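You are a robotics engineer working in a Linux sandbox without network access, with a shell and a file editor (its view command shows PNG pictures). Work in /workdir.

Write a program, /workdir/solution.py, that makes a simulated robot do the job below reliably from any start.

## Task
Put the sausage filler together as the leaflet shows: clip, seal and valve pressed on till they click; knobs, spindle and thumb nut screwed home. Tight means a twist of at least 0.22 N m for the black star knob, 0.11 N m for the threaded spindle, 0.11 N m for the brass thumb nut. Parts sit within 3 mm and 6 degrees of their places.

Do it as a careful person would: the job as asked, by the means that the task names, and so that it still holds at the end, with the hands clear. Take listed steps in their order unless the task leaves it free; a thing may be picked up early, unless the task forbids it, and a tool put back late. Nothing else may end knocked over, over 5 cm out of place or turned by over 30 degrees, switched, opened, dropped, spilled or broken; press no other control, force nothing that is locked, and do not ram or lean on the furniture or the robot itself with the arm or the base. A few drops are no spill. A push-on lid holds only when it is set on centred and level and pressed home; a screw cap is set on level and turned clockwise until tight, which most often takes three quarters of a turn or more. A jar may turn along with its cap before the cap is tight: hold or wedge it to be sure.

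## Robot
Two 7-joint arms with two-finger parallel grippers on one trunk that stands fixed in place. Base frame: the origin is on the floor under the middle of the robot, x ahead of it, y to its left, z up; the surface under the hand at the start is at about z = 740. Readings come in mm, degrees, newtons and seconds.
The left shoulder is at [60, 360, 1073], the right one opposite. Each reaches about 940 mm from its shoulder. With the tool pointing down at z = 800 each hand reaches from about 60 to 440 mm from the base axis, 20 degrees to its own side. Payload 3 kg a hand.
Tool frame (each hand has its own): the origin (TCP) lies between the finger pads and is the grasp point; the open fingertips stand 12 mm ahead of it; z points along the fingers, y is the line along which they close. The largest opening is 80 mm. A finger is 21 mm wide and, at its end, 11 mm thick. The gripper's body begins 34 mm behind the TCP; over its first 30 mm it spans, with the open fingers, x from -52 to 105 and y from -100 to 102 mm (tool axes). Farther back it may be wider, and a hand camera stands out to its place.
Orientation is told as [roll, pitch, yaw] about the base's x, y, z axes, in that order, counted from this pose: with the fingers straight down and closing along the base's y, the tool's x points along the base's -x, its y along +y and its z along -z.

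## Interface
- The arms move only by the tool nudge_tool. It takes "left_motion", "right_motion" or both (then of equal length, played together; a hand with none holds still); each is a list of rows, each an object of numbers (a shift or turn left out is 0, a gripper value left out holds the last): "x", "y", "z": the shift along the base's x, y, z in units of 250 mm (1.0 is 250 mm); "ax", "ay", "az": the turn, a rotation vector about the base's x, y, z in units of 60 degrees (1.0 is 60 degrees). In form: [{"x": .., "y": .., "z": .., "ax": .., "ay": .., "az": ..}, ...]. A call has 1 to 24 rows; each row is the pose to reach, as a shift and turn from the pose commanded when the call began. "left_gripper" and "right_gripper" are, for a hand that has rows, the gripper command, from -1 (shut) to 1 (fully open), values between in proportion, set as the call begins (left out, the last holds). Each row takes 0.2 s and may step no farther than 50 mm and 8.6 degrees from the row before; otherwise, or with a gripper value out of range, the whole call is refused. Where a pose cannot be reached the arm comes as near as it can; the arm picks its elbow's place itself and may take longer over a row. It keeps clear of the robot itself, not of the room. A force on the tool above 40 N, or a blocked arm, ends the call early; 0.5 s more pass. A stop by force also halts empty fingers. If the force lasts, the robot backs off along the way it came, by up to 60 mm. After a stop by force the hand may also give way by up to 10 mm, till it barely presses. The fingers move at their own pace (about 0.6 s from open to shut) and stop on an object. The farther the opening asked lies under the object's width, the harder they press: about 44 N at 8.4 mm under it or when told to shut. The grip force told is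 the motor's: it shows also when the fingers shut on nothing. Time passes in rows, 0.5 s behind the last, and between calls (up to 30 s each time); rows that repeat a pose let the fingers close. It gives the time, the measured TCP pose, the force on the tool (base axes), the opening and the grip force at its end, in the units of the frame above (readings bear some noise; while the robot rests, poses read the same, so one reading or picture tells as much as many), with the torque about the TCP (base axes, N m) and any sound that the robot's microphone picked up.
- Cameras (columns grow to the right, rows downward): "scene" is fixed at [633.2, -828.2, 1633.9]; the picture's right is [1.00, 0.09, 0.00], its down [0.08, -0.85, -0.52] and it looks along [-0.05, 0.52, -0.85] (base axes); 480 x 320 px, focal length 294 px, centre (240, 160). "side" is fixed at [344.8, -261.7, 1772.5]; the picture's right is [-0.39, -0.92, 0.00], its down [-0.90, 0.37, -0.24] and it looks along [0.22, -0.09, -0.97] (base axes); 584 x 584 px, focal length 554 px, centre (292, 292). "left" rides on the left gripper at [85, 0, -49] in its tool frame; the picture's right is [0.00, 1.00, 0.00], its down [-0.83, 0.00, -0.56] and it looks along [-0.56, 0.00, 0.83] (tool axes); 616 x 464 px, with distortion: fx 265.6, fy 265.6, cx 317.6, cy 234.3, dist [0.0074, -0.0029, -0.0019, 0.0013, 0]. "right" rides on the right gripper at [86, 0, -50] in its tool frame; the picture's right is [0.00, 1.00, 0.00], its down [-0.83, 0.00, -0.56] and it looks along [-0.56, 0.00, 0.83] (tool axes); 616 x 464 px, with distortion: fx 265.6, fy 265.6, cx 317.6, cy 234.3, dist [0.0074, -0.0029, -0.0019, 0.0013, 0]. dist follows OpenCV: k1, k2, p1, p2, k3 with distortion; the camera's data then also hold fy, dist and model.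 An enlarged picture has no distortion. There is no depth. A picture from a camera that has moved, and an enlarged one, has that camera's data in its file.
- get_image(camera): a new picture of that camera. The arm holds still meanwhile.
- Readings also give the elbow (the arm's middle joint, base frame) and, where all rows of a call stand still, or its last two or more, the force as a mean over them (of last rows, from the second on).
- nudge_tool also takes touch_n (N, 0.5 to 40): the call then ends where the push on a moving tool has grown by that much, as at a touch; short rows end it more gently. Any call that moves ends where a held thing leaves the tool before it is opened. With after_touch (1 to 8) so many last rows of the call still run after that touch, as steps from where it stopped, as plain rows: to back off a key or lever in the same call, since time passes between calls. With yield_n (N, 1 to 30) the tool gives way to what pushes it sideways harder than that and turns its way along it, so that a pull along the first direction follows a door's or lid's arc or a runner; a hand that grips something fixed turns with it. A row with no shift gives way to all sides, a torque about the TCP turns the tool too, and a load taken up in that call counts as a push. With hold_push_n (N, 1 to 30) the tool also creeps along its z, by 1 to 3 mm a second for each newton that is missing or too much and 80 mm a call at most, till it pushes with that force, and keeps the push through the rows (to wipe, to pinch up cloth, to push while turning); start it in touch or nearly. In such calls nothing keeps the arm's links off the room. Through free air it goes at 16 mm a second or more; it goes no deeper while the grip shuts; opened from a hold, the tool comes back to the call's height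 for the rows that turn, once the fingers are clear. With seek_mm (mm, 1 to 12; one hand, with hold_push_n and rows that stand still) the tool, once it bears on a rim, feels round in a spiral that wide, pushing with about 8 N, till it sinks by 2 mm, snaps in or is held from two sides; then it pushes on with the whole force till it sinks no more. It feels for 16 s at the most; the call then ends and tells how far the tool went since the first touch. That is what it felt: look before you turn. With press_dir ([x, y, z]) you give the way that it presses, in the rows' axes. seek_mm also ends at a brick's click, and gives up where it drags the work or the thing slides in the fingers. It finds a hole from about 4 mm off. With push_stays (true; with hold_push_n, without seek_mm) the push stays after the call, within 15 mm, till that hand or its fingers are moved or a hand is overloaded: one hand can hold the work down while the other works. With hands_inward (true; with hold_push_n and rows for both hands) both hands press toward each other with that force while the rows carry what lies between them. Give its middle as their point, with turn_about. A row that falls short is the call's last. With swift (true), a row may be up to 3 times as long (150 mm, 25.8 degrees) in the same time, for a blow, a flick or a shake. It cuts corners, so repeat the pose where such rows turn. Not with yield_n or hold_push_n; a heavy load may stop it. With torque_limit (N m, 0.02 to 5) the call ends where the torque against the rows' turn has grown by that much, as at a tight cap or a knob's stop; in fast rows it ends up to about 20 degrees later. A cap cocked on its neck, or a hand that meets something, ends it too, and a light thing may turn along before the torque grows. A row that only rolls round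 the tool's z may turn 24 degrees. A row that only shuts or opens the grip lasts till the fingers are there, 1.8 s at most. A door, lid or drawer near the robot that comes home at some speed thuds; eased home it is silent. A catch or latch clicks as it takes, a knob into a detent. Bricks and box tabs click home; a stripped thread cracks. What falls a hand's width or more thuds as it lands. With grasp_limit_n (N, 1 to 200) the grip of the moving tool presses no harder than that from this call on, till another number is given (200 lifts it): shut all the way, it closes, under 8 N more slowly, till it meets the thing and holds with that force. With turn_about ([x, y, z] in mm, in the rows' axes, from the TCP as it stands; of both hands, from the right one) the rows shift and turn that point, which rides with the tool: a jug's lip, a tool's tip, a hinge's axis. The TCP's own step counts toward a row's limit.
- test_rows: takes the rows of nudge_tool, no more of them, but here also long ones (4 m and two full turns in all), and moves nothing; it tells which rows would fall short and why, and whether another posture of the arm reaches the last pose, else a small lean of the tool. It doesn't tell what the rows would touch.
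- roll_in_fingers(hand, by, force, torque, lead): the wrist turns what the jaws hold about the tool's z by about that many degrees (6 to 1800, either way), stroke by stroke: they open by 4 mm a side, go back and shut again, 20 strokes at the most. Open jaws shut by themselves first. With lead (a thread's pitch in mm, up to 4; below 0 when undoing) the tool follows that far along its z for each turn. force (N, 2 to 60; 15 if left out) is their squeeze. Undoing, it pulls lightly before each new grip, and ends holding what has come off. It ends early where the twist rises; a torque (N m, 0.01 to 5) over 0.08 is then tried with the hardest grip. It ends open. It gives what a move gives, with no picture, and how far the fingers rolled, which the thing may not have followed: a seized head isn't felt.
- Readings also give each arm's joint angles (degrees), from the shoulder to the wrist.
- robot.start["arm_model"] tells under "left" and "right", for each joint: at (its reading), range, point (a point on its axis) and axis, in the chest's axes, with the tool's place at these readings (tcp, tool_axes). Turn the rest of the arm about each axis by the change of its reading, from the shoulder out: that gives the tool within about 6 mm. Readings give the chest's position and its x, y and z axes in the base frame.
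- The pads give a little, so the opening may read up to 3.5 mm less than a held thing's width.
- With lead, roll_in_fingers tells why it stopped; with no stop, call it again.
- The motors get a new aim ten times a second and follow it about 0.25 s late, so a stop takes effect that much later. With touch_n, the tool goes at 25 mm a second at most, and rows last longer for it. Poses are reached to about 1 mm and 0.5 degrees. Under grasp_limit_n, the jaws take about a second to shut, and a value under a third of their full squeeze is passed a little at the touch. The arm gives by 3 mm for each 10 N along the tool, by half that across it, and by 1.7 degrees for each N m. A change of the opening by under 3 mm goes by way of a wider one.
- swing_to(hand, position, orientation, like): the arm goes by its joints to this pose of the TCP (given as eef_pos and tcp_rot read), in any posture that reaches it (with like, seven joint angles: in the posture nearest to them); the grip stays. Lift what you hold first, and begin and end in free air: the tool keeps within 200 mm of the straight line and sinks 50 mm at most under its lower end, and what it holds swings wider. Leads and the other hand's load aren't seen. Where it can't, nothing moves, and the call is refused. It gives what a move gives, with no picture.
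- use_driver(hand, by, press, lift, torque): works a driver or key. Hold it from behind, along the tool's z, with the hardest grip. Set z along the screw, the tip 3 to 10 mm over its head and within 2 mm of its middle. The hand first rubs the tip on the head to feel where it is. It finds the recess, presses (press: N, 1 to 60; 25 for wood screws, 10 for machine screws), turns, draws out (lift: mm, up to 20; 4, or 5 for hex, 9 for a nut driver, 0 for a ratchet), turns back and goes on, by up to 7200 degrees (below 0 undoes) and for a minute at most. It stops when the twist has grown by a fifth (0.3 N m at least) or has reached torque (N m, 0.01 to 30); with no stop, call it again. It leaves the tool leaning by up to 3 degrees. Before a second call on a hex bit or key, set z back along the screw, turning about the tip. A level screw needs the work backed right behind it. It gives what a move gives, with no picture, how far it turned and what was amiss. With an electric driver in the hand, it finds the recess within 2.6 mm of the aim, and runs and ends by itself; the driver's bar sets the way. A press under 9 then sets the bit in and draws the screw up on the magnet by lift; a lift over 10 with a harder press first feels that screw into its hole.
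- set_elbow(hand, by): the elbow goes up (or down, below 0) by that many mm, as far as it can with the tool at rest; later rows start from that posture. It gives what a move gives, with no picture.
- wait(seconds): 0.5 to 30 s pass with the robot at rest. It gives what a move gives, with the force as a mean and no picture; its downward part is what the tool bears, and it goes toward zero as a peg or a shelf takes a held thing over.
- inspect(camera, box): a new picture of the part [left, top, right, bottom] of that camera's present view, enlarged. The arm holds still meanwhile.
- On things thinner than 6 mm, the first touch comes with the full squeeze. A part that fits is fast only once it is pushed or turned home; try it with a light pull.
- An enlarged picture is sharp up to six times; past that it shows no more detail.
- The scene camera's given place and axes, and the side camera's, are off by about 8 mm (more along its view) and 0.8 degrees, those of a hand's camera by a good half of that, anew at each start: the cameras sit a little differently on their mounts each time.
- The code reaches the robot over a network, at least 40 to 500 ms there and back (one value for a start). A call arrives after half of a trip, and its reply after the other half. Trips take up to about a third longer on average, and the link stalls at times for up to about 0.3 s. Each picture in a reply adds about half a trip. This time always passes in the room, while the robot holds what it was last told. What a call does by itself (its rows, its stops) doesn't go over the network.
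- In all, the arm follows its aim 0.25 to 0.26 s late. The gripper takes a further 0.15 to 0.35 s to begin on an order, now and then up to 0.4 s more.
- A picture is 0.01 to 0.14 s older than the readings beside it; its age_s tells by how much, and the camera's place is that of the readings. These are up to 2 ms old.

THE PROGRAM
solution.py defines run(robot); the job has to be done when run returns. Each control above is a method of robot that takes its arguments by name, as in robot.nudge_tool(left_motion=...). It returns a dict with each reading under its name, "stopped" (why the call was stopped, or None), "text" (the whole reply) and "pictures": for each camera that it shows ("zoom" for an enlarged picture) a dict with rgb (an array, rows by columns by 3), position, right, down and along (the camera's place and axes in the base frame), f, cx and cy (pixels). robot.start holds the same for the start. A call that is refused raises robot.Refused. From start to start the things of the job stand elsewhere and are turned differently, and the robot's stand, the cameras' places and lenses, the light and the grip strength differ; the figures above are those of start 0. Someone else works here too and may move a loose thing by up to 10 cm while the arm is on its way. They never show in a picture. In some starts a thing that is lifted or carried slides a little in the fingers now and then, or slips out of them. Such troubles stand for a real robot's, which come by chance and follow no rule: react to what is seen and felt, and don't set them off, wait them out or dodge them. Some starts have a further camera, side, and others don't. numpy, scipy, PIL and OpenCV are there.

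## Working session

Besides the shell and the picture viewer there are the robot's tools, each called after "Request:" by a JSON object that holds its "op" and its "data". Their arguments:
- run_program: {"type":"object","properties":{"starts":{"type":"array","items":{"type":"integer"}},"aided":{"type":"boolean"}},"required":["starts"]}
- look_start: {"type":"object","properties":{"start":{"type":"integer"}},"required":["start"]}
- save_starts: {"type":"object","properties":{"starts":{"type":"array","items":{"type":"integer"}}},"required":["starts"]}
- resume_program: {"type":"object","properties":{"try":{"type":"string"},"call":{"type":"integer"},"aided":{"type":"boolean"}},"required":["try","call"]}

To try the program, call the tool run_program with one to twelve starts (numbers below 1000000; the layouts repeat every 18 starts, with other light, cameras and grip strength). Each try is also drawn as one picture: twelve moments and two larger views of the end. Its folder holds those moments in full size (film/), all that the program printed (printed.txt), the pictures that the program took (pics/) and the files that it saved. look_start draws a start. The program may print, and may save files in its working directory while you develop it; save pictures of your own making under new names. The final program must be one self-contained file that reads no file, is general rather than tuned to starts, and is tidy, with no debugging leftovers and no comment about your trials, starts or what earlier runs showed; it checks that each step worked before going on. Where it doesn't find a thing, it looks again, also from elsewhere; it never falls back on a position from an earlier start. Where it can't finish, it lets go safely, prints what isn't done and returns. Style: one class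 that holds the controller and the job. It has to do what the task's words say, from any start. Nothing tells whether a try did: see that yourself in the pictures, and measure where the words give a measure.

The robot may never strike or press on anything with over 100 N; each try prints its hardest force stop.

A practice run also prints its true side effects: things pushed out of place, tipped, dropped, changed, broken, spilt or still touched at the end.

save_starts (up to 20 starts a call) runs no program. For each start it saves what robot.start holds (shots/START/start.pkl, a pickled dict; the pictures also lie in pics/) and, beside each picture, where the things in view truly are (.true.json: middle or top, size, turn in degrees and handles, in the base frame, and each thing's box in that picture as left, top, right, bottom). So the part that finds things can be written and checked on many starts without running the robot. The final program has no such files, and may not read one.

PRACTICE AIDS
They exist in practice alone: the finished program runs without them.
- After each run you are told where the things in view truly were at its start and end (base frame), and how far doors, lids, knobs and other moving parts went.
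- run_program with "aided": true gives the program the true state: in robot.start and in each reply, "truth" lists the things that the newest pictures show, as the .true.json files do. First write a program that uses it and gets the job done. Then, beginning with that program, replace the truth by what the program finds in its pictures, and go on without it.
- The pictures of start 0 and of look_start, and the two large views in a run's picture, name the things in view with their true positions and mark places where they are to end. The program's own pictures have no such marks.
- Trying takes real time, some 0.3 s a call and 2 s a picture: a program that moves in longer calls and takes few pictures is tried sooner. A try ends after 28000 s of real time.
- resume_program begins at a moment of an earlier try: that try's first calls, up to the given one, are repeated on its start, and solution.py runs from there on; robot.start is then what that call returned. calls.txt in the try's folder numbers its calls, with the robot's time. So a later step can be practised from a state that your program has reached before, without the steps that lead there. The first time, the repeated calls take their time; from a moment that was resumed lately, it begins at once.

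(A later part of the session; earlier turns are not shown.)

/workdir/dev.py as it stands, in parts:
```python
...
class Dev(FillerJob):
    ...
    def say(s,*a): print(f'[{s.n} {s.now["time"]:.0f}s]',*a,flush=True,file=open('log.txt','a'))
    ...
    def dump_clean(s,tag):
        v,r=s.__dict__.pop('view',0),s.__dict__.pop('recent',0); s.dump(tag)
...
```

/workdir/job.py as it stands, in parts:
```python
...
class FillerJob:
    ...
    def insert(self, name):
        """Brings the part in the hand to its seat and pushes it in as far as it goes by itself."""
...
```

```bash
        found = fit(views[:1], [(spec.shape, start)], start, slack, (4, 3, 2, 1.2, 1), self.occluders([name]))
        if found.quality < 0.35:
            self.lost.add(name)
            raise RuntimeError(f"the {name} is not to be seen in its place")
        seen = inv(seat) @ inv(drift) @ found.motion @ start
        self.at[name] = seat @ shift(*seen[:2, 3], seen[2, 3] * (seen[2, 3] > 3)) @ spin(yaw_of(seen))
        return norm(seen[:3, 3])

    def mount(self, name):
        """One step of the leaflet, taken up wherever an earlier go at it left off."""
        spec, seated = PARTS[name], self.holder.get(name) == PARTS[name].parent
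        if self.held and (self.held.name != name or not self.held.seats):
            self.put_away()
        self.use("right")
        if seated and spec.thread:
            self.regrip(name)
        elif not (seated and name == "seal"):
            if not self.held:
                if name in ("barrel", "nozzle", "clip") and not seated:
                    self.make_room()
                self.fetch(name)
            place = self.insert(name)
            aslant = spec.thread and lean_of(self.tool) > 3
            if aslant:
                self.start_thread(name)
            elif not spec.thread:
                self.let_go()
            self.held, self.at[name], self.holder[name] = None, raised(place, spec.stop), spec.parent
            if aslant:
                self.regrip(name)
        if spec.thread:
            self.screw(name)
            self.set_jaws(spec.grips[0].release)
        if name == "seal":
            self.rise(20)
            self.press_seal()
        self.rise(60)
        if self.inspect_seat(name) > 3:
            raise RuntimeError(f"the {name} does not sit in its place")
        if spec.mark is not None:
            self.study(name)

    # ---------------------------------------------------------------------------------------- the whole

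    def put_away(self):
        """Leaves the part in the hand on a free place of the table."""
        name, load = self.held.name, self.load
        rest = spin(yaw_of(load @ inv(PARTS[name].rest))) @ PARTS[name].rest
        radius = norm(apply(rest, PARTS[name].shape.cloud)[:, :2], axis=1).max()
        boxes, points = hand_boxes(self.held.release), self.points()
        for spot in self.free_spots(radius, load[:3, 3]):
            for angle in (0, 45, -45, 90, -90):
                T = shift(*spot) @ spin(angle) @ rest
                if np.isfinite(burden(self.arm, [T @ self.held.grip], boxes, points, self.table - 1, (3, 4))):
                    self.set_down(T)
                    return
        raise RuntimeError(f"there is no free place for the {name}")

    def recover(self):
        """Gets the hand clear, and looks for whatever is not where it was thought to be."""
        self.move(within_reach(self.arm, raised(self.tool, 50)), step=6, touch_n=15)
        if self.lost and self.held:
            self.put_away()
        for name in sorted(self.lost):
            self.holder.pop(name, None)
            self.search_table(name, self.at[name][:3, 3])
            self.lost.remove(name)

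    def attempt(self, step, *arguments):
        for tries in itertools.count(1):
            try:
                if tries > 1:
                    self.recover()
                return step(*arguments)
            except RuntimeError as trouble:
                if tries == 8:
                    raise
                print(f"Trying again, since {trouble}.")

    def withdraw(self):
        if self.held:
            self.put_away()
        self.park()

    def run(self):
        try:
            self.arm = self.arms["left"]
            self.attempt(self.use, "right")
            self.attempt(self.survey)
            for name in STEPS:
                self.attempt(self.mount, name)
                self.done.append(name)
            print("The filler is put together.")
        except RuntimeError as trouble:
            print(f"Giving up, since {trouble}. Not done:", ", ".join(STEPS[len(self.done):]))
        try:
            self.lost.clear()
            self.attempt(self.withdraw)
        except RuntimeError as trouble:
            print(f"The hand is not clear, since {trouble}.")


def run(robot):
    FillerJob(robot).run()
E
python - <<'E'
s=open('src/g_job.py').read()
old=s[s.index('    def check_filler('):s.index('        if gap(found.motion @ self.at["base"]')]
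s=s.replace(old,'''    def check_filler(self, views, filler=None):
        """How the filler seems shifted in these views.  What is too much for an error of sight is kept."""
        filler = filler or self.family("base")
        found = fit(views, self.bodies(filler), self.at["base"], (2, 2, 0, 0, 0, 0.7), (5, 3, 2, 1.2, 1),
                    self.occluders(filler))
        if found.quality < 0.33:
            self.lost.add("base")
            raise RuntimeError("the filler is not where it was")
''')
open('src/g_job.py','w').write(s)
s=open('dev.py').read()
s=s.replace('''    def check_filler(s,views):
        m=np.eye(4)
        try: m=FillerJob.check_filler(s,views)''','''    def check_filler(s,views,*a):
        m=np.eye(4)
        try: m=FillerJob.check_filler(s,views,*a)''')
s=s.replace('''    def review(s,name):
        try: return FillerJob.review(s,name)''','''    def inspect_seat(s,name):
        try: r=FillerJob.inspect_seat(s,name); s.say('      off home %.1f'%r); return r''')
s=s.replace('''    def calibrate(s):
        FillerJob.calibrate(s);''','''    def calibrate(s,name):
        FillerJob.calibrate(s,name);''').replace("s.error('base',s.at['base']))","s.error(name,s.at[name]))")
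s=s.replace("T=s.at[name]@grip; s.say('pick',name,f'twist","T=s.at[name]@grip.pose; s.say('pick',name,s.arm.hand,f'w{grip.width} twist")
s=s.replace("s.__dict__.update(pickle.load(open(state,'rb'))); s.robot=robot","""s.lost=set(); s.__dict__.update(pickle.load(open(state,'rb'))); s.robot=robot
            if isinstance(s.reserved,list): s.reserved=np.zeros((0,3))
            for a in s.arms.values(): a.calibrated=getattr(a,'calibrated',a.hand=='right')""")
s=s.replace("LAST=[0,0]","""    def attempt(s,step,*a):
        def logged(*a):
            try: return step(*a)
            except RuntimeError as e:
                s.say('!!!!! TROUBLE',e); s.dump_clean('trouble'); raise
        return FillerJob.attempt(s,logged,*a)
    def recover(s):
        try: FillerJob.recover(s)
        except RuntimeError as e: s.say('!!!!! IN RECOVERY',e); raise
LAST=[0,0]""")
open('dev.py','w').write(s)
E
cat > dry.py <<'E'
import sys,time
from dev import *
class Dry(Dev):
    def say(s,*a): s.log.append(' '.join(map(str,a)))
    def reaches(s,stops): return True
    def study(s,n): pass
    def park(s): pass
    def calibrate(s,n): pass
    def pick(s,n,g):
        T=s.at[n]@g.pose; c=s.pick_cost(n,s.at[n],g,s.points([n]))
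        if lean_of(T)>20 or c>5 or g.handicap or s.arm.hand=='left': s.say(f'{n}({"LEFT "*(s.arm.hand=="left")}w{g.width} l{lean_of(T):.0f} c{c:.0f})')
        s.held=Record(name=n,grip=g.pose,release=g.release); del s.at[n]; s.holder.pop(n,0)
    def set_down(s,T): s.say('ASIDE',s.held.name); s.at[s.held.name]=T; s.held=None
    def pivot_base(s,side,path): s.say('PIVOT',round(wrap(yaw_of(path[-1])-yaw_of(path[0])))); s.displace('base',path[-1]@inv(s.at['base']))
    def mount(s,n):
        sp=PARTS[n]
        if n in('barrel','nozzle','clip'): s.make_room()
        s.fetch(n); turn,c=s.best_turn(n,s.held.grip,s.held.release-5,s.points(),{})
        s.at[n]=s.at[sp.parent]@sp.seat@spin(0 if sp.thread else turn); s.holder[n]=sp.parent; s.held=None
def dry(f,prep=None):
    j=Dry(None,f); j.log=[]; t=time.time()
    if prep: prep(j)
    try:
        for n in STEPS: j.mount(n)
    except RuntimeError as e: j.say('FAILED',e)
    print(f,f'{time.time()-t:.0f}s',' '.join(j.log),flush=True); return j
if __name__=='__main__':
    for a in sys.argv[1:]: dry(f'lay{a}.pkl' if a.isdigit() else a)
E
sh build.sh; export OMP_NUM_THREADS=1; (timeout 550 python dry.py 0 1 2 3 4 5 6 7 8 > a.txt 2>&1 &  timeout 550 python dry.py 9 10 11 12 13 14 15 16 17 > b.txt 2>&1; wait); cat a.txt b.txt
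```

```text
lay0.pkl 5s PIVOT -50 nozzle(w19.3 l7 c9) clip(w37.4 l25 c3)
lay1.pkl 11s ASIDE crank nozzle(w20 l0 c6) ASIDE nozzle seal(w5.2 l0 c4) ASIDE seal valve(w10.5 l18 c5)
lay2.pkl 10s PIVOT -16 PIVOT -50 clip(w17.5 l12 c6) ASIDE clip clip(w37.4 l33 c4) piston(w20.6 l24 c3) valve(w10.5 l10 c5) crank(w18.6 l0 c4) ASIDE crank
lay3.pkl 4s clip(w37.4 l33 c4)
lay4.pkl 5s nozzle(w19.3 l7 c6) clip(w37.4 l25 c6) knob 1(w33.7 l0 c5)
lay5.pkl 7s PIVOT -32 clip(w17.5 l0 c4) ASIDE clip clip(w37.4 l25 c3)
lay6.pkl 12s PIVOT 16 PIVOT 16 PIVOT -32 PIVOT -32 clip(w37.4 l33 c4) piston(w20.6 l24 c6) valve(w10.5 l18 c8)
lay7.pkl 8s ASIDE clip clip(w37.4 l33 c4) knob 1(w33.7 l0 c6)
lay8.pkl 13s ASIDE seal PIVOT 16 ASIDE nozzle clip(w17.5 l0 c5) ASIDE clip clip(w37.4 l33 c4)
lay9.pkl 8s barrel(LEFT w3.6 l0 c1) ASIDE barrel clip(w37.4 l33 c4) bridge(w32.5 l0 c4)
lay10.pkl 7s ASIDE clip nozzle(w19.3 l14 c6) clip(w37.4 l25 c3)
lay11.pkl 7s ASIDE knob 1 clip(w37.4 l33 c4)
lay12.pkl 11s clip(w37.4 l33 c4) nut(w24.1 l24 c7) ASIDE nut
lay13.pkl 6s clip(w37.4 l33 c4) ASIDE knob 1
lay14.pkl 12s ASIDE nozzle PIVOT -50 clip(w37.4 l33 c4) bridge(w20 l0 c8) ASIDE bridge crank(w18.6 l0 c5) ASIDE crank
lay15.pkl 4s nozzle(w20 l5 c7) ASIDE nozzle clip(w37.4 l33 c4) bridge(w20 l0 c6)
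lay16.pkl 8s ASIDE clip PIVOT -50 PIVOT -50 clip(w37.4 l33 c4) valve(w10.5 l18 c7) bridge(w20 l0 c4)
lay17.pkl 4s bridge(w26 l0 c9) ASIDE bridge clip(w37.4 l33 c4)
```

```bash
cd /workdir; cat > solution.py <<'E'
import os
os.environ['OMP_NUM_THREADS']=os.environ['OPENBLAS_NUM_THREADS']='1'
import sys; sys.path.insert(0,'/workdir')
from dev import *
def run(robot):
    j=Dev(robot)
    try: j.run()
    except Exception: traceback.print_exc(file=sys.stdout); j.dump_clean('fail')
    j.say('real',time.time()-j.t0,'cpu',time.process_time())
E
cp solution.py sol_full.py; free -m
```

```text
               total        used        free      shared  buff/cache   available
Mem:            3987         348        3582          13         276        3638
Swap:              0           0           0
```

Request:
{"op": "run_program", "data": {"starts": [0,1,2,5,6,8,9,12,14,15,16,17], "aided": true}}

```text
start 0: the program ran to its end; ended at 523 s after 344 calls; force stops 0; side effects: none; picture: runs/029_start0/film.png
truly, at the start (base frame, mm): green filler base middle [733.0, -249.0, 819.0], turned 123.0 degrees; filled steel barrel middle [674.0, 2.0, 790.0], turned 55.0 degrees; white nozzle middle [459.0, -122.0, 754.0], turned 86.0 degrees; white piston middle [543.0, -32.0, 760.0], turned 107.0 degrees; green bridge bar middle [566.0, -485.0, 747.0], turned -94.0 degrees; crank middle [565.0, -129.0, 762.0], turned 148.0 degrees; red nozzle clip middle [651.0, -690.0, 764.0], turned 53.0 degrees; orange seal ring middle [527.0, -238.0, 744.0], turned -3.0 degrees; blue air valve middle [699.0, -477.0, 781.0], turned -73.0 degrees; black star knob middle [479.0, -369.0, 753.0], turned 171.0 degrees; black star knob middle [476.0, -437.0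, 753.0], turned 156.0 degrees; threaded spindle middle [749.0, -461.0, 803.0], turned -73.0 degrees; brass thumb nut middle [636.0, -548.0, 751.0], turned -14.0 degrees; three-armed crown middle [503.0, 185.0, 749.0], turned -90.0 degrees; spindle block middle [728.0, -468.0, 757.0], turned -73.0 degrees; black crown knob middle [598.0, 215.0, 753.0], turned -90.0 degrees
truly, at the end (base frame, mm): green filler base middle [689.0, -344.0, 819.0], turned -166.0 degrees; filled steel barrel middle [684.0, -325.0, 810.0], turned -166.0 degrees; white nozzle middle [665.0, -246.0, 782.0], turned 13.0 degrees; white piston middle [688.0, -338.0, 850.0], turned 134.0 degrees; green bridge bar middle [566.0, -485.0, 747.0], turned -94.0 degrees; crank middle [565.0, -129.0, 762.0], turned 148.0 degrees; red nozzle clip middle [672.0, -276.0, 801.0], turned -159.0 degrees; orange seal ring middle [688.0, -338.0, 841.0], turned -65.0 degrees; blue air valve middle [699.0, -477.0, 781.0], turned -73.0 degrees; black star knob middle [479.0, -369.0, 753.0], turned 171.0 degrees; black star knob middle [476.0, -437.0, 753.0], turned 156.0 degrees; threaded spindle middle [749.0, -461.0, 803.0], turned -73.0 degrees; brass thumb nut middle [636.0, -548.0, 751.0], turned -14.0 degrees; blue dripping dish middle [90.0, -773.0, 754.0], turned -180.0 degrees
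Trying again, since the seal does not sit in its place.
Trying again, since the seal does not sit in its place.
Trying again, since the seal does not sit in its place.
Trying again, since the seal does not sit in its place.
Trying again, since the seal does not sit in its place.
Trying again, since the seal does not sit in its place.
Trying again, since the seal does not sit in its place.
Giving up, since the seal does not sit in its place. Not done: seal, valve, bridge, knob 1, knob 2, spindle, crank, nut

start 1: the program ran to its end; ended at 454 s after 293 calls; force stops 0; side effects: none; picture: runs/029_start1/film.png
truly, at the start (base frame, mm): green filler base middle [653.0, -188.0, 819.0], turned -90.0 degrees; filled steel barrel middle [652.0, -5.0, 790.0], turned 91.0 degrees; white nozzle middle [438.0, -302.0, 754.0], turned 113.0 degrees; white piston middle [464.0, -33.0, 760.0], turned -129.0 degrees; green bridge bar middle [702.0, -555.0, 747.0], turned 34.0 degrees; crank middle [511.0, -166.0, 762.0], turned -69.0 degrees; red nozzle clip middle [533.0, -286.0, 764.0], turned -115.0 degrees; orange seal ring middle [668.0, 155.0, 744.0], turned 148.0 degrees; blue air valve middle [559.0, -390.0, 781.0], turned -67.0 degrees; black star knob middle [431.0, -401.0, 753.0], turned 155.0 degrees; black star knob middle [768.0, -433.0, 753.0], turned -156.0 degrees; threaded spindle middle [607.0, -370.0, 803.0], turned -67.0 degrees; brass thumb nut middle [567.0, -524.0, 751.0], turned -103.0 degrees; black crown knob middle [548.0, 265.0, 753.0], turned -90.0 degrees; three-armed crown middle [453.0, 235.0, 749.0], turned -90.0 degrees; sausage filler leaflet middle [872.0, -146.0, 873.0], turned -86.0 degrees
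truly, at the end (base frame, mm): green filler base middle [653.0, -188.0, 819.0], turned -90.0 degrees; filled steel barrel middle [635.0, -187.0, 810.0], turned -90.0 degrees; white nozzle middle [553.0, -188.0, 781.0], turned -87.0 degrees; white piston middle [464.0, -33.0, 760.0], turned -129.0 degrees; green bridge bar middle [702.0, -555.0, 747.0], turned 34.0 degrees; crank middle [526.0, 98.0, 762.0], turned -68.0 degrees; red nozzle clip middle [448.0, -525.0, 764.0], turned -113.0 degrees; orange seal ring middle [668.0, 155.0, 744.0], turned 148.0 degrees; blue air valve middle [559.0, -390.0, 781.0], turned -67.0 degrees; black star knob middle [431.0, -401.0, 753.0], turned 155.0 degrees; black star knob middle [768.0, -433.0, 753.0], turned -156.0 degrees; threaded spindle middle [607.0, -370.0, 803.0], turned -67.0 degrees; brass thumb nut middle [567.0, -524.0, 751.0], turned -103.0 degrees; squash round middle [445.0, 600.0, 761.0], turned -90.0 degrees; blue dripping dish middle [40.0, -723.0, 754.0], turned -180.0 degrees
Trying again, since the nozzle is not to be seen in its place.
Trying again, since not in sight where it was: nozzle.
Trying again, since not in sight where it was: nozzle.
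Trying again, since not in sight where it was: nozzle.
Trying again, since not in sight where it was: nozzle.
Trying again, since the nozzle is not where it was.
Trying again, since the nozzle is not where it was.
Giving up, since not in sight where it was: nozzle. Not done: nozzle, clip, piston, seal, valve, bridge, knob 1, knob 2, spindle, crank, nut

start 2: the program ran to its end; ended at 976 s after 624 calls; force stops 0; side effects: none; picture: runs/029_start2/film.png
truly, at the start (base frame, mm): green filler base middle [768.0, -214.0, 819.0], turned 6.0 degrees; filled steel barrel middle [547.0, 134.0, 790.0], turned 124.0 degrees; white nozzle middle [509.0, -75.0, 754.0], turned 60.0 degrees; white piston middle [788.0, 48.0, 760.0], turned 144.0 degrees; green bridge bar middle [615.0, -445.0, 747.0], turned -104.0 degrees; crank middle [512.0, -293.0, 762.0], turned -104.0 degrees; red nozzle clip middle [600.0, -208.0, 764.0], turned -31.0 degrees; orange seal ring middle [618.0, -38.0, 744.0], turned -31.0 degrees; blue air valve middle [816.0, -390.0, 781.0], turned -100.0 degrees; black star knob middle [641.0, -592.0, 753.0], turned 145.0 degrees; black star knob middle [709.0, -394.0, 753.0], turned 158.0 degrees; threaded spindle middle [867.0, -399.0, 803.0], turned -100.0 degrees; brass thumb nut middle [810.0, -496.0, 751.0], turned -141.0 degrees; sausage filler leaflet middle [1003.0, -93.0, 873.0], turned -95.0 degrees
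truly, at the end (base frame, mm): green filler base middle [759.0, -212.0, 819.0], turned -26.0 degrees; filled steel barrel middle [751.0, -228.0, 810.0], turned -26.0 degrees; white nozzle middle [715.0, -302.0, 781.0], turned 81.0 degrees; white piston middle [758.0, -217.0, 850.0], turned -87.0 degrees; green bridge bar middle [615.0, -445.0, 747.0], turned -104.0 degrees; crank middle [512.0, -293.0, 762.0], turned -104.0 degrees; red nozzle clip middle [728.0, -276.0, 792.0], turned -27.0 degrees; orange seal ring middle [758.0, -217.0, 841.0], turned -117.0 degrees; blue air valve middle [816.0, -390.0, 781.0], turned -100.0 degrees; black star knob middle [641.0, -592.0, 753.0], turned 145.0 degrees; black star knob middle [699.0, -501.0, 753.0], turned 157.0 degrees; threaded spindle middle [867.0, -399.0, 803.0], turned -100.0 degrees; brass thumb nut middle [810.0, -496.0, 751.0], turned -141.0 degrees; blue dripping dish middle [140.0, -673.0, 754.0], turned -180.0 degrees; rotisserie middle [-10.0, -838.0, 807.0], turned -180.0 degrees
Trying again, since not in sight where it was: nut, base.
Trying again, since the nozzle does not go in.
Trying again, since the nozzle does not go in.
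Trying again, since the nozzle does not go in.
Trying again, since the filler is not where it was.
Trying again, since the seal does not sit in its place.
Trying again, since the seal does not sit in its place.
Trying again, since the seal does not sit in its place.
Trying again, since the seal does not sit in its place.
Trying again, since the seal does not sit in its place.
Trying again, since the seal does not sit in its place.
Trying again, since the seal does not sit in its place.
Giving up, since the seal does not sit in its place. Not done: seal, valve, bridge, knob 1, knob 2, spindle, crank, nut

start 5: the program ran to its end; ended at 541 s after 405 calls; force stops 0; side effects: none; picture: runs/029_start5/film.png
truly, at the start (base frame, mm): green filler base middle [725.0, -126.0, 819.0], turned 84.0 degrees; filled steel barrel middle [766.0, 104.0, 790.0], turned 92.0 degrees; white nozzle middle [435.0, -149.0, 754.0], turned 88.0 degrees; white piston middle [580.0, 132.0, 760.0], turned -86.0 degrees; green bridge bar middle [714.0, -533.0, 747.0], turned -81.0 degrees; crank middle [596.0, -294.0, 762.0], turned 89.0 degrees; red nozzle clip middle [687.0, -317.0, 764.0], turned 5.0 degrees; orange seal ring middle [558.0, -15.0, 744.0], turned 16.0 degrees; blue air valve middle [747.0, -316.0, 781.0], turned -77.0 degrees; black star knob middle [520.0, -178.0, 753.0], turned -6.0 degrees; black star knob middle [475.0, -605.0, 753.0], turned -19.0 degrees; threaded spindle middle [798.0, -304.0, 803.0], turned -77.0 degrees; brass thumb nut middle [500.0, -406.0, 751.0], turned -6.0 degrees; three-armed crown middle [503.0, 285.0, 749.0], turned -90.0 degrees; spindle block middle [776.0, -309.0, 757.0], turned -77.0 degrees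; black crown knob middle [598.0, 315.0, 753.0], turned -90.0 degrees
truly, at the end (base frame, mm): green filler base middle [678.0, -114.0, 819.0], turned 52.0 degrees; filled steel barrel middle [693.0, -126.0, 810.0], turned 51.0 degrees; white nozzle middle [757.0, -177.0, 781.0], turned -145.0 degrees; white piston middle [683.0, -118.0, 850.0], turned -8.0 degrees; green bridge bar middle [714.0, -533.0, 747.0], turned -81.0 degrees; crank middle [596.0, -294.0, 762.0], turned 89.0 degrees; red nozzle clip middle [735.0, -159.0, 792.0], turned 52.0 degrees; orange seal ring middle [683.0, -118.0, 841.0], turned 127.0 degrees; blue air valve middle [747.0, -316.0, 781.0], turned -77.0 degrees; black star knob middle [520.0, -178.0, 753.0], turned -6.0 degrees; black star knob middle [475.0, -605.0, 753.0], turned -19.0 degrees; threaded spindle middle [798.0, -304.0, 803.0], turned -77.0 degrees; brass thumb nut middle [500.0, -406.0, 751.0], turned -6.0 degrees; blue dripping dish middle [90.0, -673.0, 754.0], turned -180.0 degrees; rotisserie middle [-60.0, -838.0, 807.0], turned -180.0 degrees; carrot round middle [495.0, 725.0, 761.0], turned -53.0 degrees
Trying again, since the piston slipped out of the fingers.
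Trying again, since the seal does not sit in its place.
Trying again, since the seal does not sit in its place.
Trying again, since the seal does not sit in its place.
Trying again, since the seal does not sit in its place.
Trying again, since the seal does not sit in its place.
Trying again, since the seal does not sit in its place.
Trying again, since the seal does not sit in its place.
Giving up, since the seal does not sit in its place. Not done: seal, valve, bridge, knob 1, knob 2, spindle, crank, nut

start 6: the program ran to its end; ended at 606 s after 383 calls; force stops 0; side effects: none; picture: runs/029_start6/film.png
truly, at the start (base frame, mm): green filler base middle [608.0, -280.0, 819.0], turned -18.0 degrees; filled steel barrel middle [616.0, -43.0, 790.0], turned 160.0 degrees; white nozzle middle [404.0, -184.0, 754.0], turned 81.0 degrees; white piston middle [701.0, 205.0, 760.0], turned -172.0 degrees; green bridge bar middle [661.0, -554.0, 747.0], turned -137.0 degrees; crank middle [386.0, -310.0, 762.0], turned 34.0 degrees; red nozzle clip middle [511.0, -9.0, 764.0], turned -91.0 degrees; orange seal ring middle [468.0, 151.0, 744.0], turned -160.0 degrees; blue air valve middle [568.0, -430.0, 781.0], turned -86.0 degrees; black star knob middle [513.0, -103.0, 753.0], turned -56.0 degrees; black star knob middle [400.0, -501.0, 753.0], turned -98.0 degrees; threaded spindle middle [620.0, -427.0, 803.0], turned -86.0 degrees; brass thumb nut middle [406.0, -414.0, 751.0], turned -75.0 degrees; spindle block middle [598.0, -428.0, 757.0], turned -86.0 degrees; black crown knob middle [498.0, 315.0, 753.0], turned -90.0 degrees; three-armed crown middle [403.0, 285.0, 749.0], turned -90.0 degrees
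truly, at the end (base frame, mm): green filler base middle [609.0, -181.0, 819.0], turned 13.0 degrees; filled steel barrel middle [614.0, -198.0, 810.0], turned 14.0 degrees; white nozzle middle [633.0, -278.0, 781.0], turned 49.0 degrees; white piston middle [611.0, -186.0, 850.0], turned -49.0 degrees; green bridge bar middle [661.0, -554.0, 747.0], turned -137.0 degrees; crank middle [386.0, -310.0, 762.0], turned 34.0 degrees; red nozzle clip middle [626.0, -250.0, 792.0], turned 14.0 degrees; orange seal ring middle [611.0, -186.0, 841.0], turned 133.0 degrees; blue air valve middle [568.0, -430.0, 781.0], turned -86.0 degrees; black star knob middle [513.0, -103.0, 753.0], turned -56.0 degrees; black star knob middle [400.0, -501.0, 753.0], turned -98.0 degrees; threaded spindle middle [620.0, -427.0, 803.0], turned -86.0 degrees; brass thumb nut middle [406.0, -414.0, 751.0], turned -75.0 degrees; steel skewer middle [378.0, 450.0, 823.0], turned -90.0 degrees
Trying again, since the seal slipped out of the fingers.
Trying again, since the seal does not sit in its place.
Trying again, since the seal does not sit in its place.
Trying again, since the seal does not sit in its place.
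Trying again, since the seal does not sit in its place.
Trying again, since the seal does not sit in its place.
Trying again, since the seal does not sit in its place.
Giving up, since the seal does not sit in its place. Not done: seal, valve, bridge, knob 1, knob 2, spindle, crank, nut

start 8: the program ran to its end; ended at 954 s after 640 calls; force stops 0; side effects: none; picture: runs/029_start8/film.png
truly, at the start (base frame, mm): green filler base middle [532.0, -328.0, 819.0], turned 176.0 degrees; filled steel barrel middle [671.0, -116.0, 790.0], turned 179.0 degrees; white nozzle middle [355.0, -307.0, 754.0], turned 100.0 degrees; white piston middle [590.0, 4.0, 760.0], turned 123.0 degrees; green bridge bar middle [474.0, -644.0, 747.0], turned -179.0 degrees; crank middle [627.0, -505.0, 762.0], turned 94.0 degrees; red nozzle clip middle [478.0, -468.0, 764.0], turned 92.0 degrees; orange seal ring middle [518.0, -166.0, 744.0], turned 2.0 degrees; blue air valve middle [616.0, -592.0, 781.0], turned -98.0 degrees; black star knob middle [555.0, -778.0, 753.0], turned -93.0 degrees; black star knob middle [420.0, -493.0, 753.0], turned -11.0 degrees; threaded spindle middle [667.0, -600.0, 803.0], turned -98.0 degrees; brass thumb nut middle [428.0, -593.0, 751.0], turned 46.0 degrees; black crown knob middle [498.0, 115.0, 753.0], turned -90.0 degrees; spindle block middle [646.0, -597.0, 757.0], turned -98.0 degrees; three-armed crown middle [403.0, 85.0, 749.0], turned -90.0 degrees
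truly, at the end (base frame, mm): green filler base middle [527.0, -355.0, 819.0], turned -168.0 degrees; filled steel barrel middle [523.0, -337.0, 810.0], turned -169.0 degrees; white nozzle middle [509.0, -256.0, 782.0], turned 8.0 degrees; white piston middle [527.0, -350.0, 850.0], turned 123.0 degrees; green bridge bar middle [474.0, -644.0, 747.0], turned -179.0 degrees; crank middle [627.0, -505.0, 762.0], turned 94.0 degrees; red nozzle clip middle [512.0, -286.0, 793.0], turned -165.0 degrees; orange seal ring middle [527.0, -350.0, 841.0], turned 124.0 degrees; blue air valve middle [616.0, -592.0, 781.0], turned -98.0 degrees; black star knob middle [555.0, -778.0, 753.0], turned -93.0 degrees; black star knob middle [420.0, -493.0, 753.0], turned -11.0 degrees; threaded spindle middle [667.0, -600.0, 803.0], turned -98.0 degrees; brass thumb nut middle [428.0, -593.0, 751.0], turned 46.0 degrees
Trying again, since not in sight where it was: nut.
Trying again, since the nozzle does not go in.
Trying again, since the filler is not where it was.
Trying again, since the nozzle does not sit in its place.
Trying again, since the clip does not sit in its place.
Trying again, since the seal does not sit in its place.
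Trying again, since the seal does not sit in its place.
Trying again, since the seal does not sit in its place.
Trying again, since the seal does not sit in its place.
Trying again, since the seal does not sit in its place.
Trying again, since the seal does not sit in its place.
Trying again, since the seal does not sit in its place.
Giving up, since the seal does not sit in its place. Not done: seal, valve, bridge, knob 1, knob 2, spindle, crank, nut

start 9: the program ran to its end; ended at 175 s after 139 calls; force stops 0; side effects: none; picture: runs/029_start9/film.png
truly, at the start (base frame, mm): green filler base middle [762.0, -161.0, 819.0], turned -92.0 degrees; filled steel barrel middle [830.0, 97.0, 790.0], turned 14.0 degrees; white nozzle middle [510.0, -240.0, 754.0], turned 98.0 degrees; white piston middle [597.0, 164.0, 760.0], turned -94.0 degrees; green bridge bar middle [719.0, -347.0, 747.0], turned 172.0 degrees; crank middle [581.0, -431.0, 762.0], turned 159.0 degrees; red nozzle clip middle [702.0, -3.0, 764.0], turned 50.0 degrees; orange seal ring middle [614.0, -211.0, 744.0], turned 103.0 degrees; blue air valve middle [720.0, -461.0, 781.0], turned -91.0 degrees; black star knob middle [500.0, -340.0, 753.0], turned 178.0 degrees; black star knob middle [670.0, -530.0, 753.0], turned 74.0 degrees; threaded spindle middle [772.0, -462.0, 803.0], turned -91.0 degrees; brass thumb nut middle [581.0, -515.0, 751.0], turned -112.0 degrees; spindle block middle [750.0, -461.0, 757.0], turned -91.0 degrees; three-armed crown middle [553.0, 285.0, 749.0], turned -90.0 degrees
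truly, at the end (base frame, mm): green filler base middle [762.0, -161.0, 819.0], turned -92.0 degrees; filled steel barrel middle [830.0, 97.0, 790.0], turned 14.0 degrees; white nozzle middle [510.0, -240.0, 754.0], turned 98.0 degrees; white piston middle [597.0, 164.0, 760.0], turned -94.0 degrees; green bridge bar middle [719.0, -347.0, 747.0], turned 172.0 degrees; crank middle [581.0, -431.0, 762.0], turned 159.0 degrees; red nozzle clip middle [702.0, -3.0, 764.0], turned 50.0 degrees; orange seal ring middle [614.0, -211.0, 744.0], turned 103.0 degrees; blue air valve middle [720.0, -461.0, 781.0], turned -91.0 degrees; black star knob middle [500.0, -340.0, 753.0], turned 178.0 degrees; black star knob middle [670.0, -530.0, 753.0], turned 74.0 degrees; threaded spindle middle [772.0, -462.0, 803.0], turned -91.0 degrees; brass thumb nut middle [581.0, -515.0, 751.0], turned -112.0 degrees; blue dripping dish middle [140.0, -673.0, 754.0], turned -180.0 degrees; rotisserie middle [-10.0, -838.0, 807.0], turned -180.0 degrees
Trying again, since there is no way to take the barrel.
Trying again, since there is no way to take the barrel.
Trying again, since there is no way to take the barrel.
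Trying again, since there is no way to take the barrel.
Trying again, since there is no way to take the barrel.
Trying again, since there is no way to take the barrel.
Trying again, since there is no way to take the barrel.
Giving up, since there is no way to take the barrel. Not done: barrel, nozzle, clip, piston, seal, valve, bridge, knob 1, knob 2, spindle, crank, nut

start 12: the program ran to its end; ended at 917 s after 472 calls; force stops 0; side effects: none; picture: runs/029_start12/film.png
truly, at the start (base frame, mm): green filler base middle [595.0, -169.0, 819.0], turned -98.0 degrees; filled steel barrel middle [490.0, 100.0, 790.0], turned -31.0 degrees; white nozzle middle [350.0, -89.0, 754.0], turned 85.0 degrees; white piston middle [334.0, 91.0, 760.0], turned -109.0 degrees; green bridge bar middle [399.0, -251.0, 747.0], turned -80.0 degrees; crank middle [408.0, -530.0, 762.0], turned -130.0 degrees; red nozzle clip middle [294.0, -275.0, 764.0], turned -32.0 degrees; orange seal ring middle [458.0, -86.0, 744.0], turned 165.0 degrees; blue air valve middle [457.0, -403.0, 781.0], turned -102.0 degrees; black star knob middle [276.0, -38.0, 753.0], turned -174.0 degrees; black star knob middle [626.0, -401.0, 753.0], turned -43.0 degrees; threaded spindle middle [508.0, -414.0, 803.0], turned -102.0 degrees; brass thumb nut middle [473.0, -200.0, 751.0], turned 58.0 degrees; spindle block middle [486.0, -409.0, 757.0], turned -102.0 degrees; black crown knob middle [448.0, 315.0, 753.0], turned -90.0 degrees; sausage filler leaflet middle [801.0, -222.0, 873.0], turned -86.0 degrees
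truly, at the end (base frame, mm): green filler base middle [595.0, -169.0, 819.0], turned -98.0 degrees; filled steel barrel middle [577.0, -165.0, 810.0], turned -97.0 degrees; white nozzle middle [495.0, -154.0, 782.0], turned 81.0 degrees; white piston middle [589.0, -167.0, 850.0], turned -159.0 degrees; green bridge bar middle [399.0, -251.0, 747.0], turned -80.0 degrees; crank middle [408.0, -530.0, 762.0], turned -130.0 degrees; red nozzle clip middle [525.0, -160.0, 794.0], turned 88.0 degrees; orange seal ring middle [589.0, -167.0, 841.0], turned 7.0 degrees; blue air valve middle [457.0, -403.0, 781.0], turned -102.0 degrees; black star knob middle [276.0, -38.0, 753.0], turned -174.0 degrees; black star knob middle [626.0, -401.0, 753.0], turned -43.0 degrees; threaded spindle middle [508.0, -414.0, 803.0], turned -102.0 degrees; brass thumb nut middle [473.0, -200.0, 751.0], turned 58.0 degrees; steel skewer middle [328.0, 405.0, 823.0], turned -90.0 degrees
Trying again, since the piston does not go in.
Trying again, since the arm falls short.
Trying again, since the piston does not go in.
Trying again, since the seal does not sit in its place.
Trying again, since the seal does not sit in its place.
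Trying again, since the seal does not sit in its place.
Trying again, since the seal does not sit in its place.
Trying again, since the seal does not sit in its place.
Trying again, since the seal does not sit in its place.
Trying again, since the seal does not sit in its place.
Giving up, since the seal does not sit in its place. Not done: seal, valve, bridge, knob 1, knob 2, spindle, crank, nut

start 14: the program ran to its end; ended at 1044 s after 533 calls; force stops 2, the hardest at 45 N; side effects: none; picture: runs/029_start14/film.png
truly, at the start (base frame, mm): green filler base middle [712.0, -148.0, 819.0], turned 92.0 degrees; filled steel barrel middle [719.0, 72.0, 790.0], turned 150.0 degrees; white nozzle middle [573.0, -148.0, 754.0], turned 63.0 degrees; white piston middle [527.0, 146.0, 760.0], turned -177.0 degrees; green bridge bar middle [693.0, -321.0, 747.0], turned 159.0 degrees; crank middle [592.0, -15.0, 762.0], turned 62.0 degrees; red nozzle clip middle [610.0, -423.0, 764.0], turned 64.0 degrees; orange seal ring middle [484.0, 5.0, 744.0], turned 111.0 degrees; blue air valve middle [689.0, -422.0, 781.0], turned -92.0 degrees; black star knob middle [518.0, -559.0, 753.0], turned 29.0 degrees; black star knob middle [514.0, -355.0, 753.0], turned -39.0 degrees; threaded spindle middle [741.0, -424.0, 803.0], turned -92.0 degrees; brass thumb nut middle [725.0, -524.0, 751.0], turned -131.0 degrees; spindle block middle [719.0, -423.0, 757.0], turned -92.0 degrees; three-armed crown middle [503.0, 285.0, 749.0], turned -90.0 degrees
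truly, at the end (base frame, mm): green filler base middle [639.0, -125.0, 819.0], turned 43.0 degrees; filled steel barrel middle [652.0, -140.0, 810.0], turned 43.0 degrees; white nozzle middle [708.0, -201.0, 781.0], turned -153.0 degrees; white piston middle [521.0, -222.0, 760.0], turned 26.0 degrees; green bridge bar middle [693.0, -321.0, 747.0], turned 159.0 degrees; crank middle [592.0, -15.0, 762.0], turned 62.0 degrees; red nozzle clip middle [688.0, -179.0, 792.0], turned -138.0 degrees; orange seal ring middle [484.0, 5.0, 744.0], turned 111.0 degrees; blue air valve middle [689.0, -422.0, 781.0], turned -92.0 degrees; black star knob middle [518.0, -559.0, 753.0], turned 29.0 degrees; black star knob middle [514.0, -355.0, 753.0], turned -39.0 degrees; threaded spindle middle [741.0, -424.0, 803.0], turned -92.0 degrees; brass thumb nut middle [725.0, -524.0, 751.0], turned -131.0 degrees; blue dripping dish middle [90.0, -673.0, 754.0], turned -180.0 degrees; rotisserie middle [-60.0, -838.0, 807.0], turned -180.0 degrees; steel skewer middle [478.0, 495.0, 823.0], turned -90.0 degrees
Trying again, since the barrel does not go in.
Trying again, since not in sight where it was: nut, clip.
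Trying again, since the piston does not go in.
Trying again, since the piston does not go in.
Trying again, since the piston does not go in.
Trying again, since the arm falls short.
Trying again, since the hand met something.
Trying again, since the hand met something.
Trying again, since the arm falls short.
Giving up, since the arm falls short. Not done: piston, seal, valve, bridge, knob 1, knob 2, spindle, crank, nut
Trying again, since the piston is not where it was.

start 15: the program ran to its end; ended at 1067 s after 503 calls; force stops 0; side effects: none; picture: runs/029_start15/film.png
truly, at the start (base frame, mm): green filler base middle [679.0, -178.0, 819.0], turned 2.0 degrees; filled steel barrel middle [729.0, 60.0, 790.0], turned -146.0 degrees; white nozzle middle [438.0, -213.0, 754.0], turned 95.0 degrees; white piston middle [520.0, 95.0, 760.0], turned -87.0 degrees; green bridge bar middle [617.0, -488.0, 747.0], turned 97.0 degrees; crank middle [497.0, -244.0, 762.0], turned 86.0 degrees; red nozzle clip middle [437.0, 60.0, 764.0], turned -19.0 degrees; orange seal ring middle [499.0, -76.0, 744.0], turned -67.0 degrees; blue air valve middle [691.0, -460.0, 781.0], turned -80.0 degrees; black star knob middle [473.0, -532.0, 753.0], turned 140.0 degrees; black star knob middle [756.0, -316.0, 753.0], turned -53.0 degrees; threaded spindle middle [742.0, -451.0, 803.0], turned -80.0 degrees; brass thumb nut middle [630.0, -359.0, 751.0], turned 52.0 degrees; spindle block middle [720.0, -455.0, 757.0], turned -80.0 degrees; black crown knob middle [598.0, 315.0, 753.0], turned -90.0 degrees; three-armed crown middle [503.0, 285.0, 749.0], turned -90.0 degrees
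truly, at the end (base frame, mm): green filler base middle [679.0, -177.0, 819.0], turned 2.0 degrees; filled steel barrel middle [680.0, -195.0, 810.0], turned 2.0 degrees; white nozzle middle [683.0, -277.0, 781.0], turned 17.0 degrees; white piston middle [683.0, -180.0, 853.0], turned -60.0 degrees; green bridge bar middle [617.0, -488.0, 747.0], turned 97.0 degrees; crank middle [497.0, -244.0, 762.0], turned 86.0 degrees; red nozzle clip middle [682.0, -248.0, 792.0], turned 3.0 degrees; orange seal ring middle [499.0, -76.0, 744.0], turned -67.0 degrees; blue air valve middle [691.0, -460.0, 781.0], turned -80.0 degrees; black star knob middle [473.0, -532.0, 753.0], turned 140.0 degrees; black star knob middle [756.0, -316.0, 753.0], turned -53.0 degrees; threaded spindle middle [742.0, -451.0, 803.0], turned -80.0 degrees; brass thumb nut middle [630.0, -359.0, 751.0], turned 52.0 degrees; blue dripping dish middle [90.0, -673.0, 754.0], turned -180.0 degrees; rotisserie middle [-60.0, -838.0, 807.0], turned -180.0 degrees; carrot round middle [495.0, 725.0, 761.0], turned -53.0 degrees
Trying again, since the piston does not go in.
Trying again, since the piston does not go in.
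Trying again, since the piston does not go in.
Trying again, since the piston does not go in.
Trying again, since the piston does not go in.
Trying again, since the piston does not go in.
Trying again, since the piston is not to be seen in its place.
Giving up, since the piston is not where it was. Not done: piston, seal, valve, bridge, knob 1, knob 2, spindle, crank, nut

start 16: the program ran to its end; ended at 723 s after 488 calls; force stops 0; side effects: none; picture: runs/029_start16/film.png
truly, at the start (base frame, mm): green filler base middle [822.0, -309.0, 819.0], turned 21.0 degrees; filled steel barrel middle [837.0, -61.0, 790.0], turned 104.0 degrees; white nozzle middle [584.0, -214.0, 754.0], turned 99.0 degrees; white piston middle [683.0, 147.0, 760.0], turned 90.0 degrees; green bridge bar middle [666.0, -409.0, 747.0], turned -90.0 degrees; crank middle [549.0, -542.0, 762.0], turned -80.0 degrees; red nozzle clip middle [775.0, -179.0, 764.0], turned 24.0 degrees; orange seal ring middle [644.0, 27.0, 744.0], turned 145.0 degrees; blue air valve middle [843.0, -476.0, 781.0], turned -61.0 degrees; black star knob middle [599.0, -385.0, 753.0], turned -147.0 degrees; black star knob middle [573.0, -455.0, 753.0], turned 19.0 degrees; threaded spindle middle [888.0, -450.0, 803.0], turned -61.0 degrees; brass thumb nut middle [667.0, -117.0, 751.0], turned -154.0 degrees; three-armed crown middle [603.0, 285.0, 749.0], turned -90.0 degrees
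truly, at the end (base frame, mm): green filler base middle [765.0, -283.0, 819.0], turned -78.0 degrees; filled steel barrel middle [745.0, -287.0, 810.0], turned -77.0 degrees; white nozzle middle [666.0, -306.0, 781.0], turned 3.0 degrees; white piston middle [758.0, -285.0, 850.0], turned -139.0 degrees; green bridge bar middle [700.0, -549.0, 747.0], turned -120.0 degrees; crank middle [549.0, -542.0, 762.0], turned -80.0 degrees; red nozzle clip middle [694.0, -299.0, 792.0], turned -77.0 degrees; orange seal ring middle [758.0, -285.0, 841.0], turned 21.0 degrees; blue air valve middle [843.0, -476.0, 781.0], turned -61.0 degrees; black star knob middle [599.0, -385.0, 753.0], turned -147.0 degrees; black star knob middle [573.0, -455.0, 753.0], turned 19.0 degrees; threaded spindle middle [888.0, -450.0, 803.0], turned -61.0 degrees; brass thumb nut middle [667.0, -117.0, 751.0], turned -154.0 degrees; blue dripping dish middle [190.0, -673.0, 754.0], turned -180.0 degrees; rotisserie middle [40.0, -838.0, 807.0], turned -180.0 degrees; spit fork middle [29.0, -713.0, 753.0], turned -180.0 degrees
Trying again, since the barrel does not sit in its place.
Trying again, since the seal does not sit in its place.
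Trying again, since the seal does not sit in its place.
Trying again, since the seal does not sit in its place.
Trying again, since the seal does not sit in its place.
Trying again, since the seal does not sit in its place.
Trying again, since the seal does not sit in its place.
Trying again, since the seal does not sit in its place.
Giving up, since the seal does not sit in its place. Not done: seal, valve, bridge, knob 1, knob 2, spindle, crank, nut

start 17: the program ran to its end; ended at 803 s after 424 calls; force stops 0; side effects: none; picture: runs/029_start17/film.png
truly, at the start (base frame, mm): green filler base middle [732.0, -251.0, 819.0], turned -115.0 degrees; filled steel barrel middle [716.0, 66.0, 790.0], turned -65.0 degrees; white nozzle middle [457.0, -73.0, 754.0], turned 103.0 degrees; white piston middle [578.0, 132.0, 760.0], turned 122.0 degrees; green bridge bar middle [594.0, -288.0, 747.0], turned -91.0 degrees; crank middle [479.0, -241.0, 762.0], turned -153.0 degrees; red nozzle clip middle [443.0, -359.0, 764.0], turned -163.0 degrees; orange seal ring middle [574.0, -35.0, 744.0], turned 127.0 degrees; blue air valve middle [594.0, -467.0, 781.0], turned -86.0 degrees; black star knob middle [645.0, -611.0, 753.0], turned 29.0 degrees; black star knob middle [519.0, -442.0, 753.0], turned -112.0 degrees; threaded spindle middle [645.0, -463.0, 803.0], turned -86.0 degrees; brass thumb nut middle [678.0, -93.0, 751.0], turned 53.0 degrees; spindle block middle [624.0, -465.0, 757.0], turned -86.0 degrees; three-armed crown middle [503.0, 285.0, 749.0], turned -90.0 degrees; steel skewer middle [478.0, 405.0, 823.0], turned -90.0 degrees
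truly, at the end (base frame, mm): green filler base middle [732.0, -251.0, 819.0], turned -115.0 degrees; filled steel barrel middle [717.0, -242.0, 810.0], turned -115.0 degrees; white nozzle middle [632.0, -203.0, 779.0], turned -83.0 degrees; white piston middle [729.0, -247.0, 850.0], turned -174.0 degrees; green bridge bar middle [581.0, -755.0, 747.0], turned -115.0 degrees; crank middle [479.0, -241.0, 762.0], turned -153.0 degrees; red nozzle clip middle [673.0, -221.0, 791.0], turned 68.0 degrees; orange seal ring middle [574.0, -35.0, 744.0], turned 127.0 degrees; blue air valve middle [594.0, -467.0, 781.0], turned -86.0 degrees; black star knob middle [645.0, -611.0, 753.0], turned 29.0 degrees; black star knob middle [519.0, -442.0, 753.0], turned -112.0 degrees; threaded spindle middle [645.0, -463.0, 803.0], turned -86.0 degrees; brass thumb nut middle [678.0, -93.0, 751.0], turned 53.0 degrees; blue dripping dish middle [90.0, -673.0, 754.0], turned -180.0 degrees; rotisserie middle [-60.0, -838.0, 807.0], turned -180.0 degrees; carrot round middle [495.0, 725.0, 761.0], turned -53.0 degrees
Trying again, since the bridge is not where it was.
Trying again, since the piston does not sit in its place.
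Trying again, since the piston is not where it was.
Trying again, since the piston is not where it was.
Trying again, since the piston is not where it was.
Trying again, since the piston is not where it was.
Trying again, since the piston is not where it was.
Trying again, since the piston is not where it was.
Giving up, since the piston is not to be seen. Not done: piston, seal, valve, bridge, knob 1, knob 2, spindle, crank, nut
```

```bash
cd /workdir && cat last.sh && wc -l src/*.py && ls runs | tail -30
```

```text
# prints the log of the newest run of a start
d=$(ls -d runs/*_start$1 | tail -1); echo $d; cat $d/log.txt $d/printed.txt | cut -c1-${2:-220}
  150 src/a_geometry.py
   38 src/b_shapes.py
   84 src/c_parts.py
  193 src/d_vision.py
  172 src/e_finding.py
  137 src/f_planning.py
  375 src/g_job.py
  166 src/h_plans.py
  353 src/i_handling.py
 1668 total
025_start218
025_start221
025_start222
025_start224
025_start228
025_start230
025_start232
026_start4
027_start4
028_start1
028_start10
028_start11
028_start13
028_start15
028_start17
028_start3
028_start7
028_start9
029_start0
029_start1
029_start12
029_start14
029_start15
029_start16
029_start17
029_start2
029_start5
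029_start6
029_start8
029_start9
```

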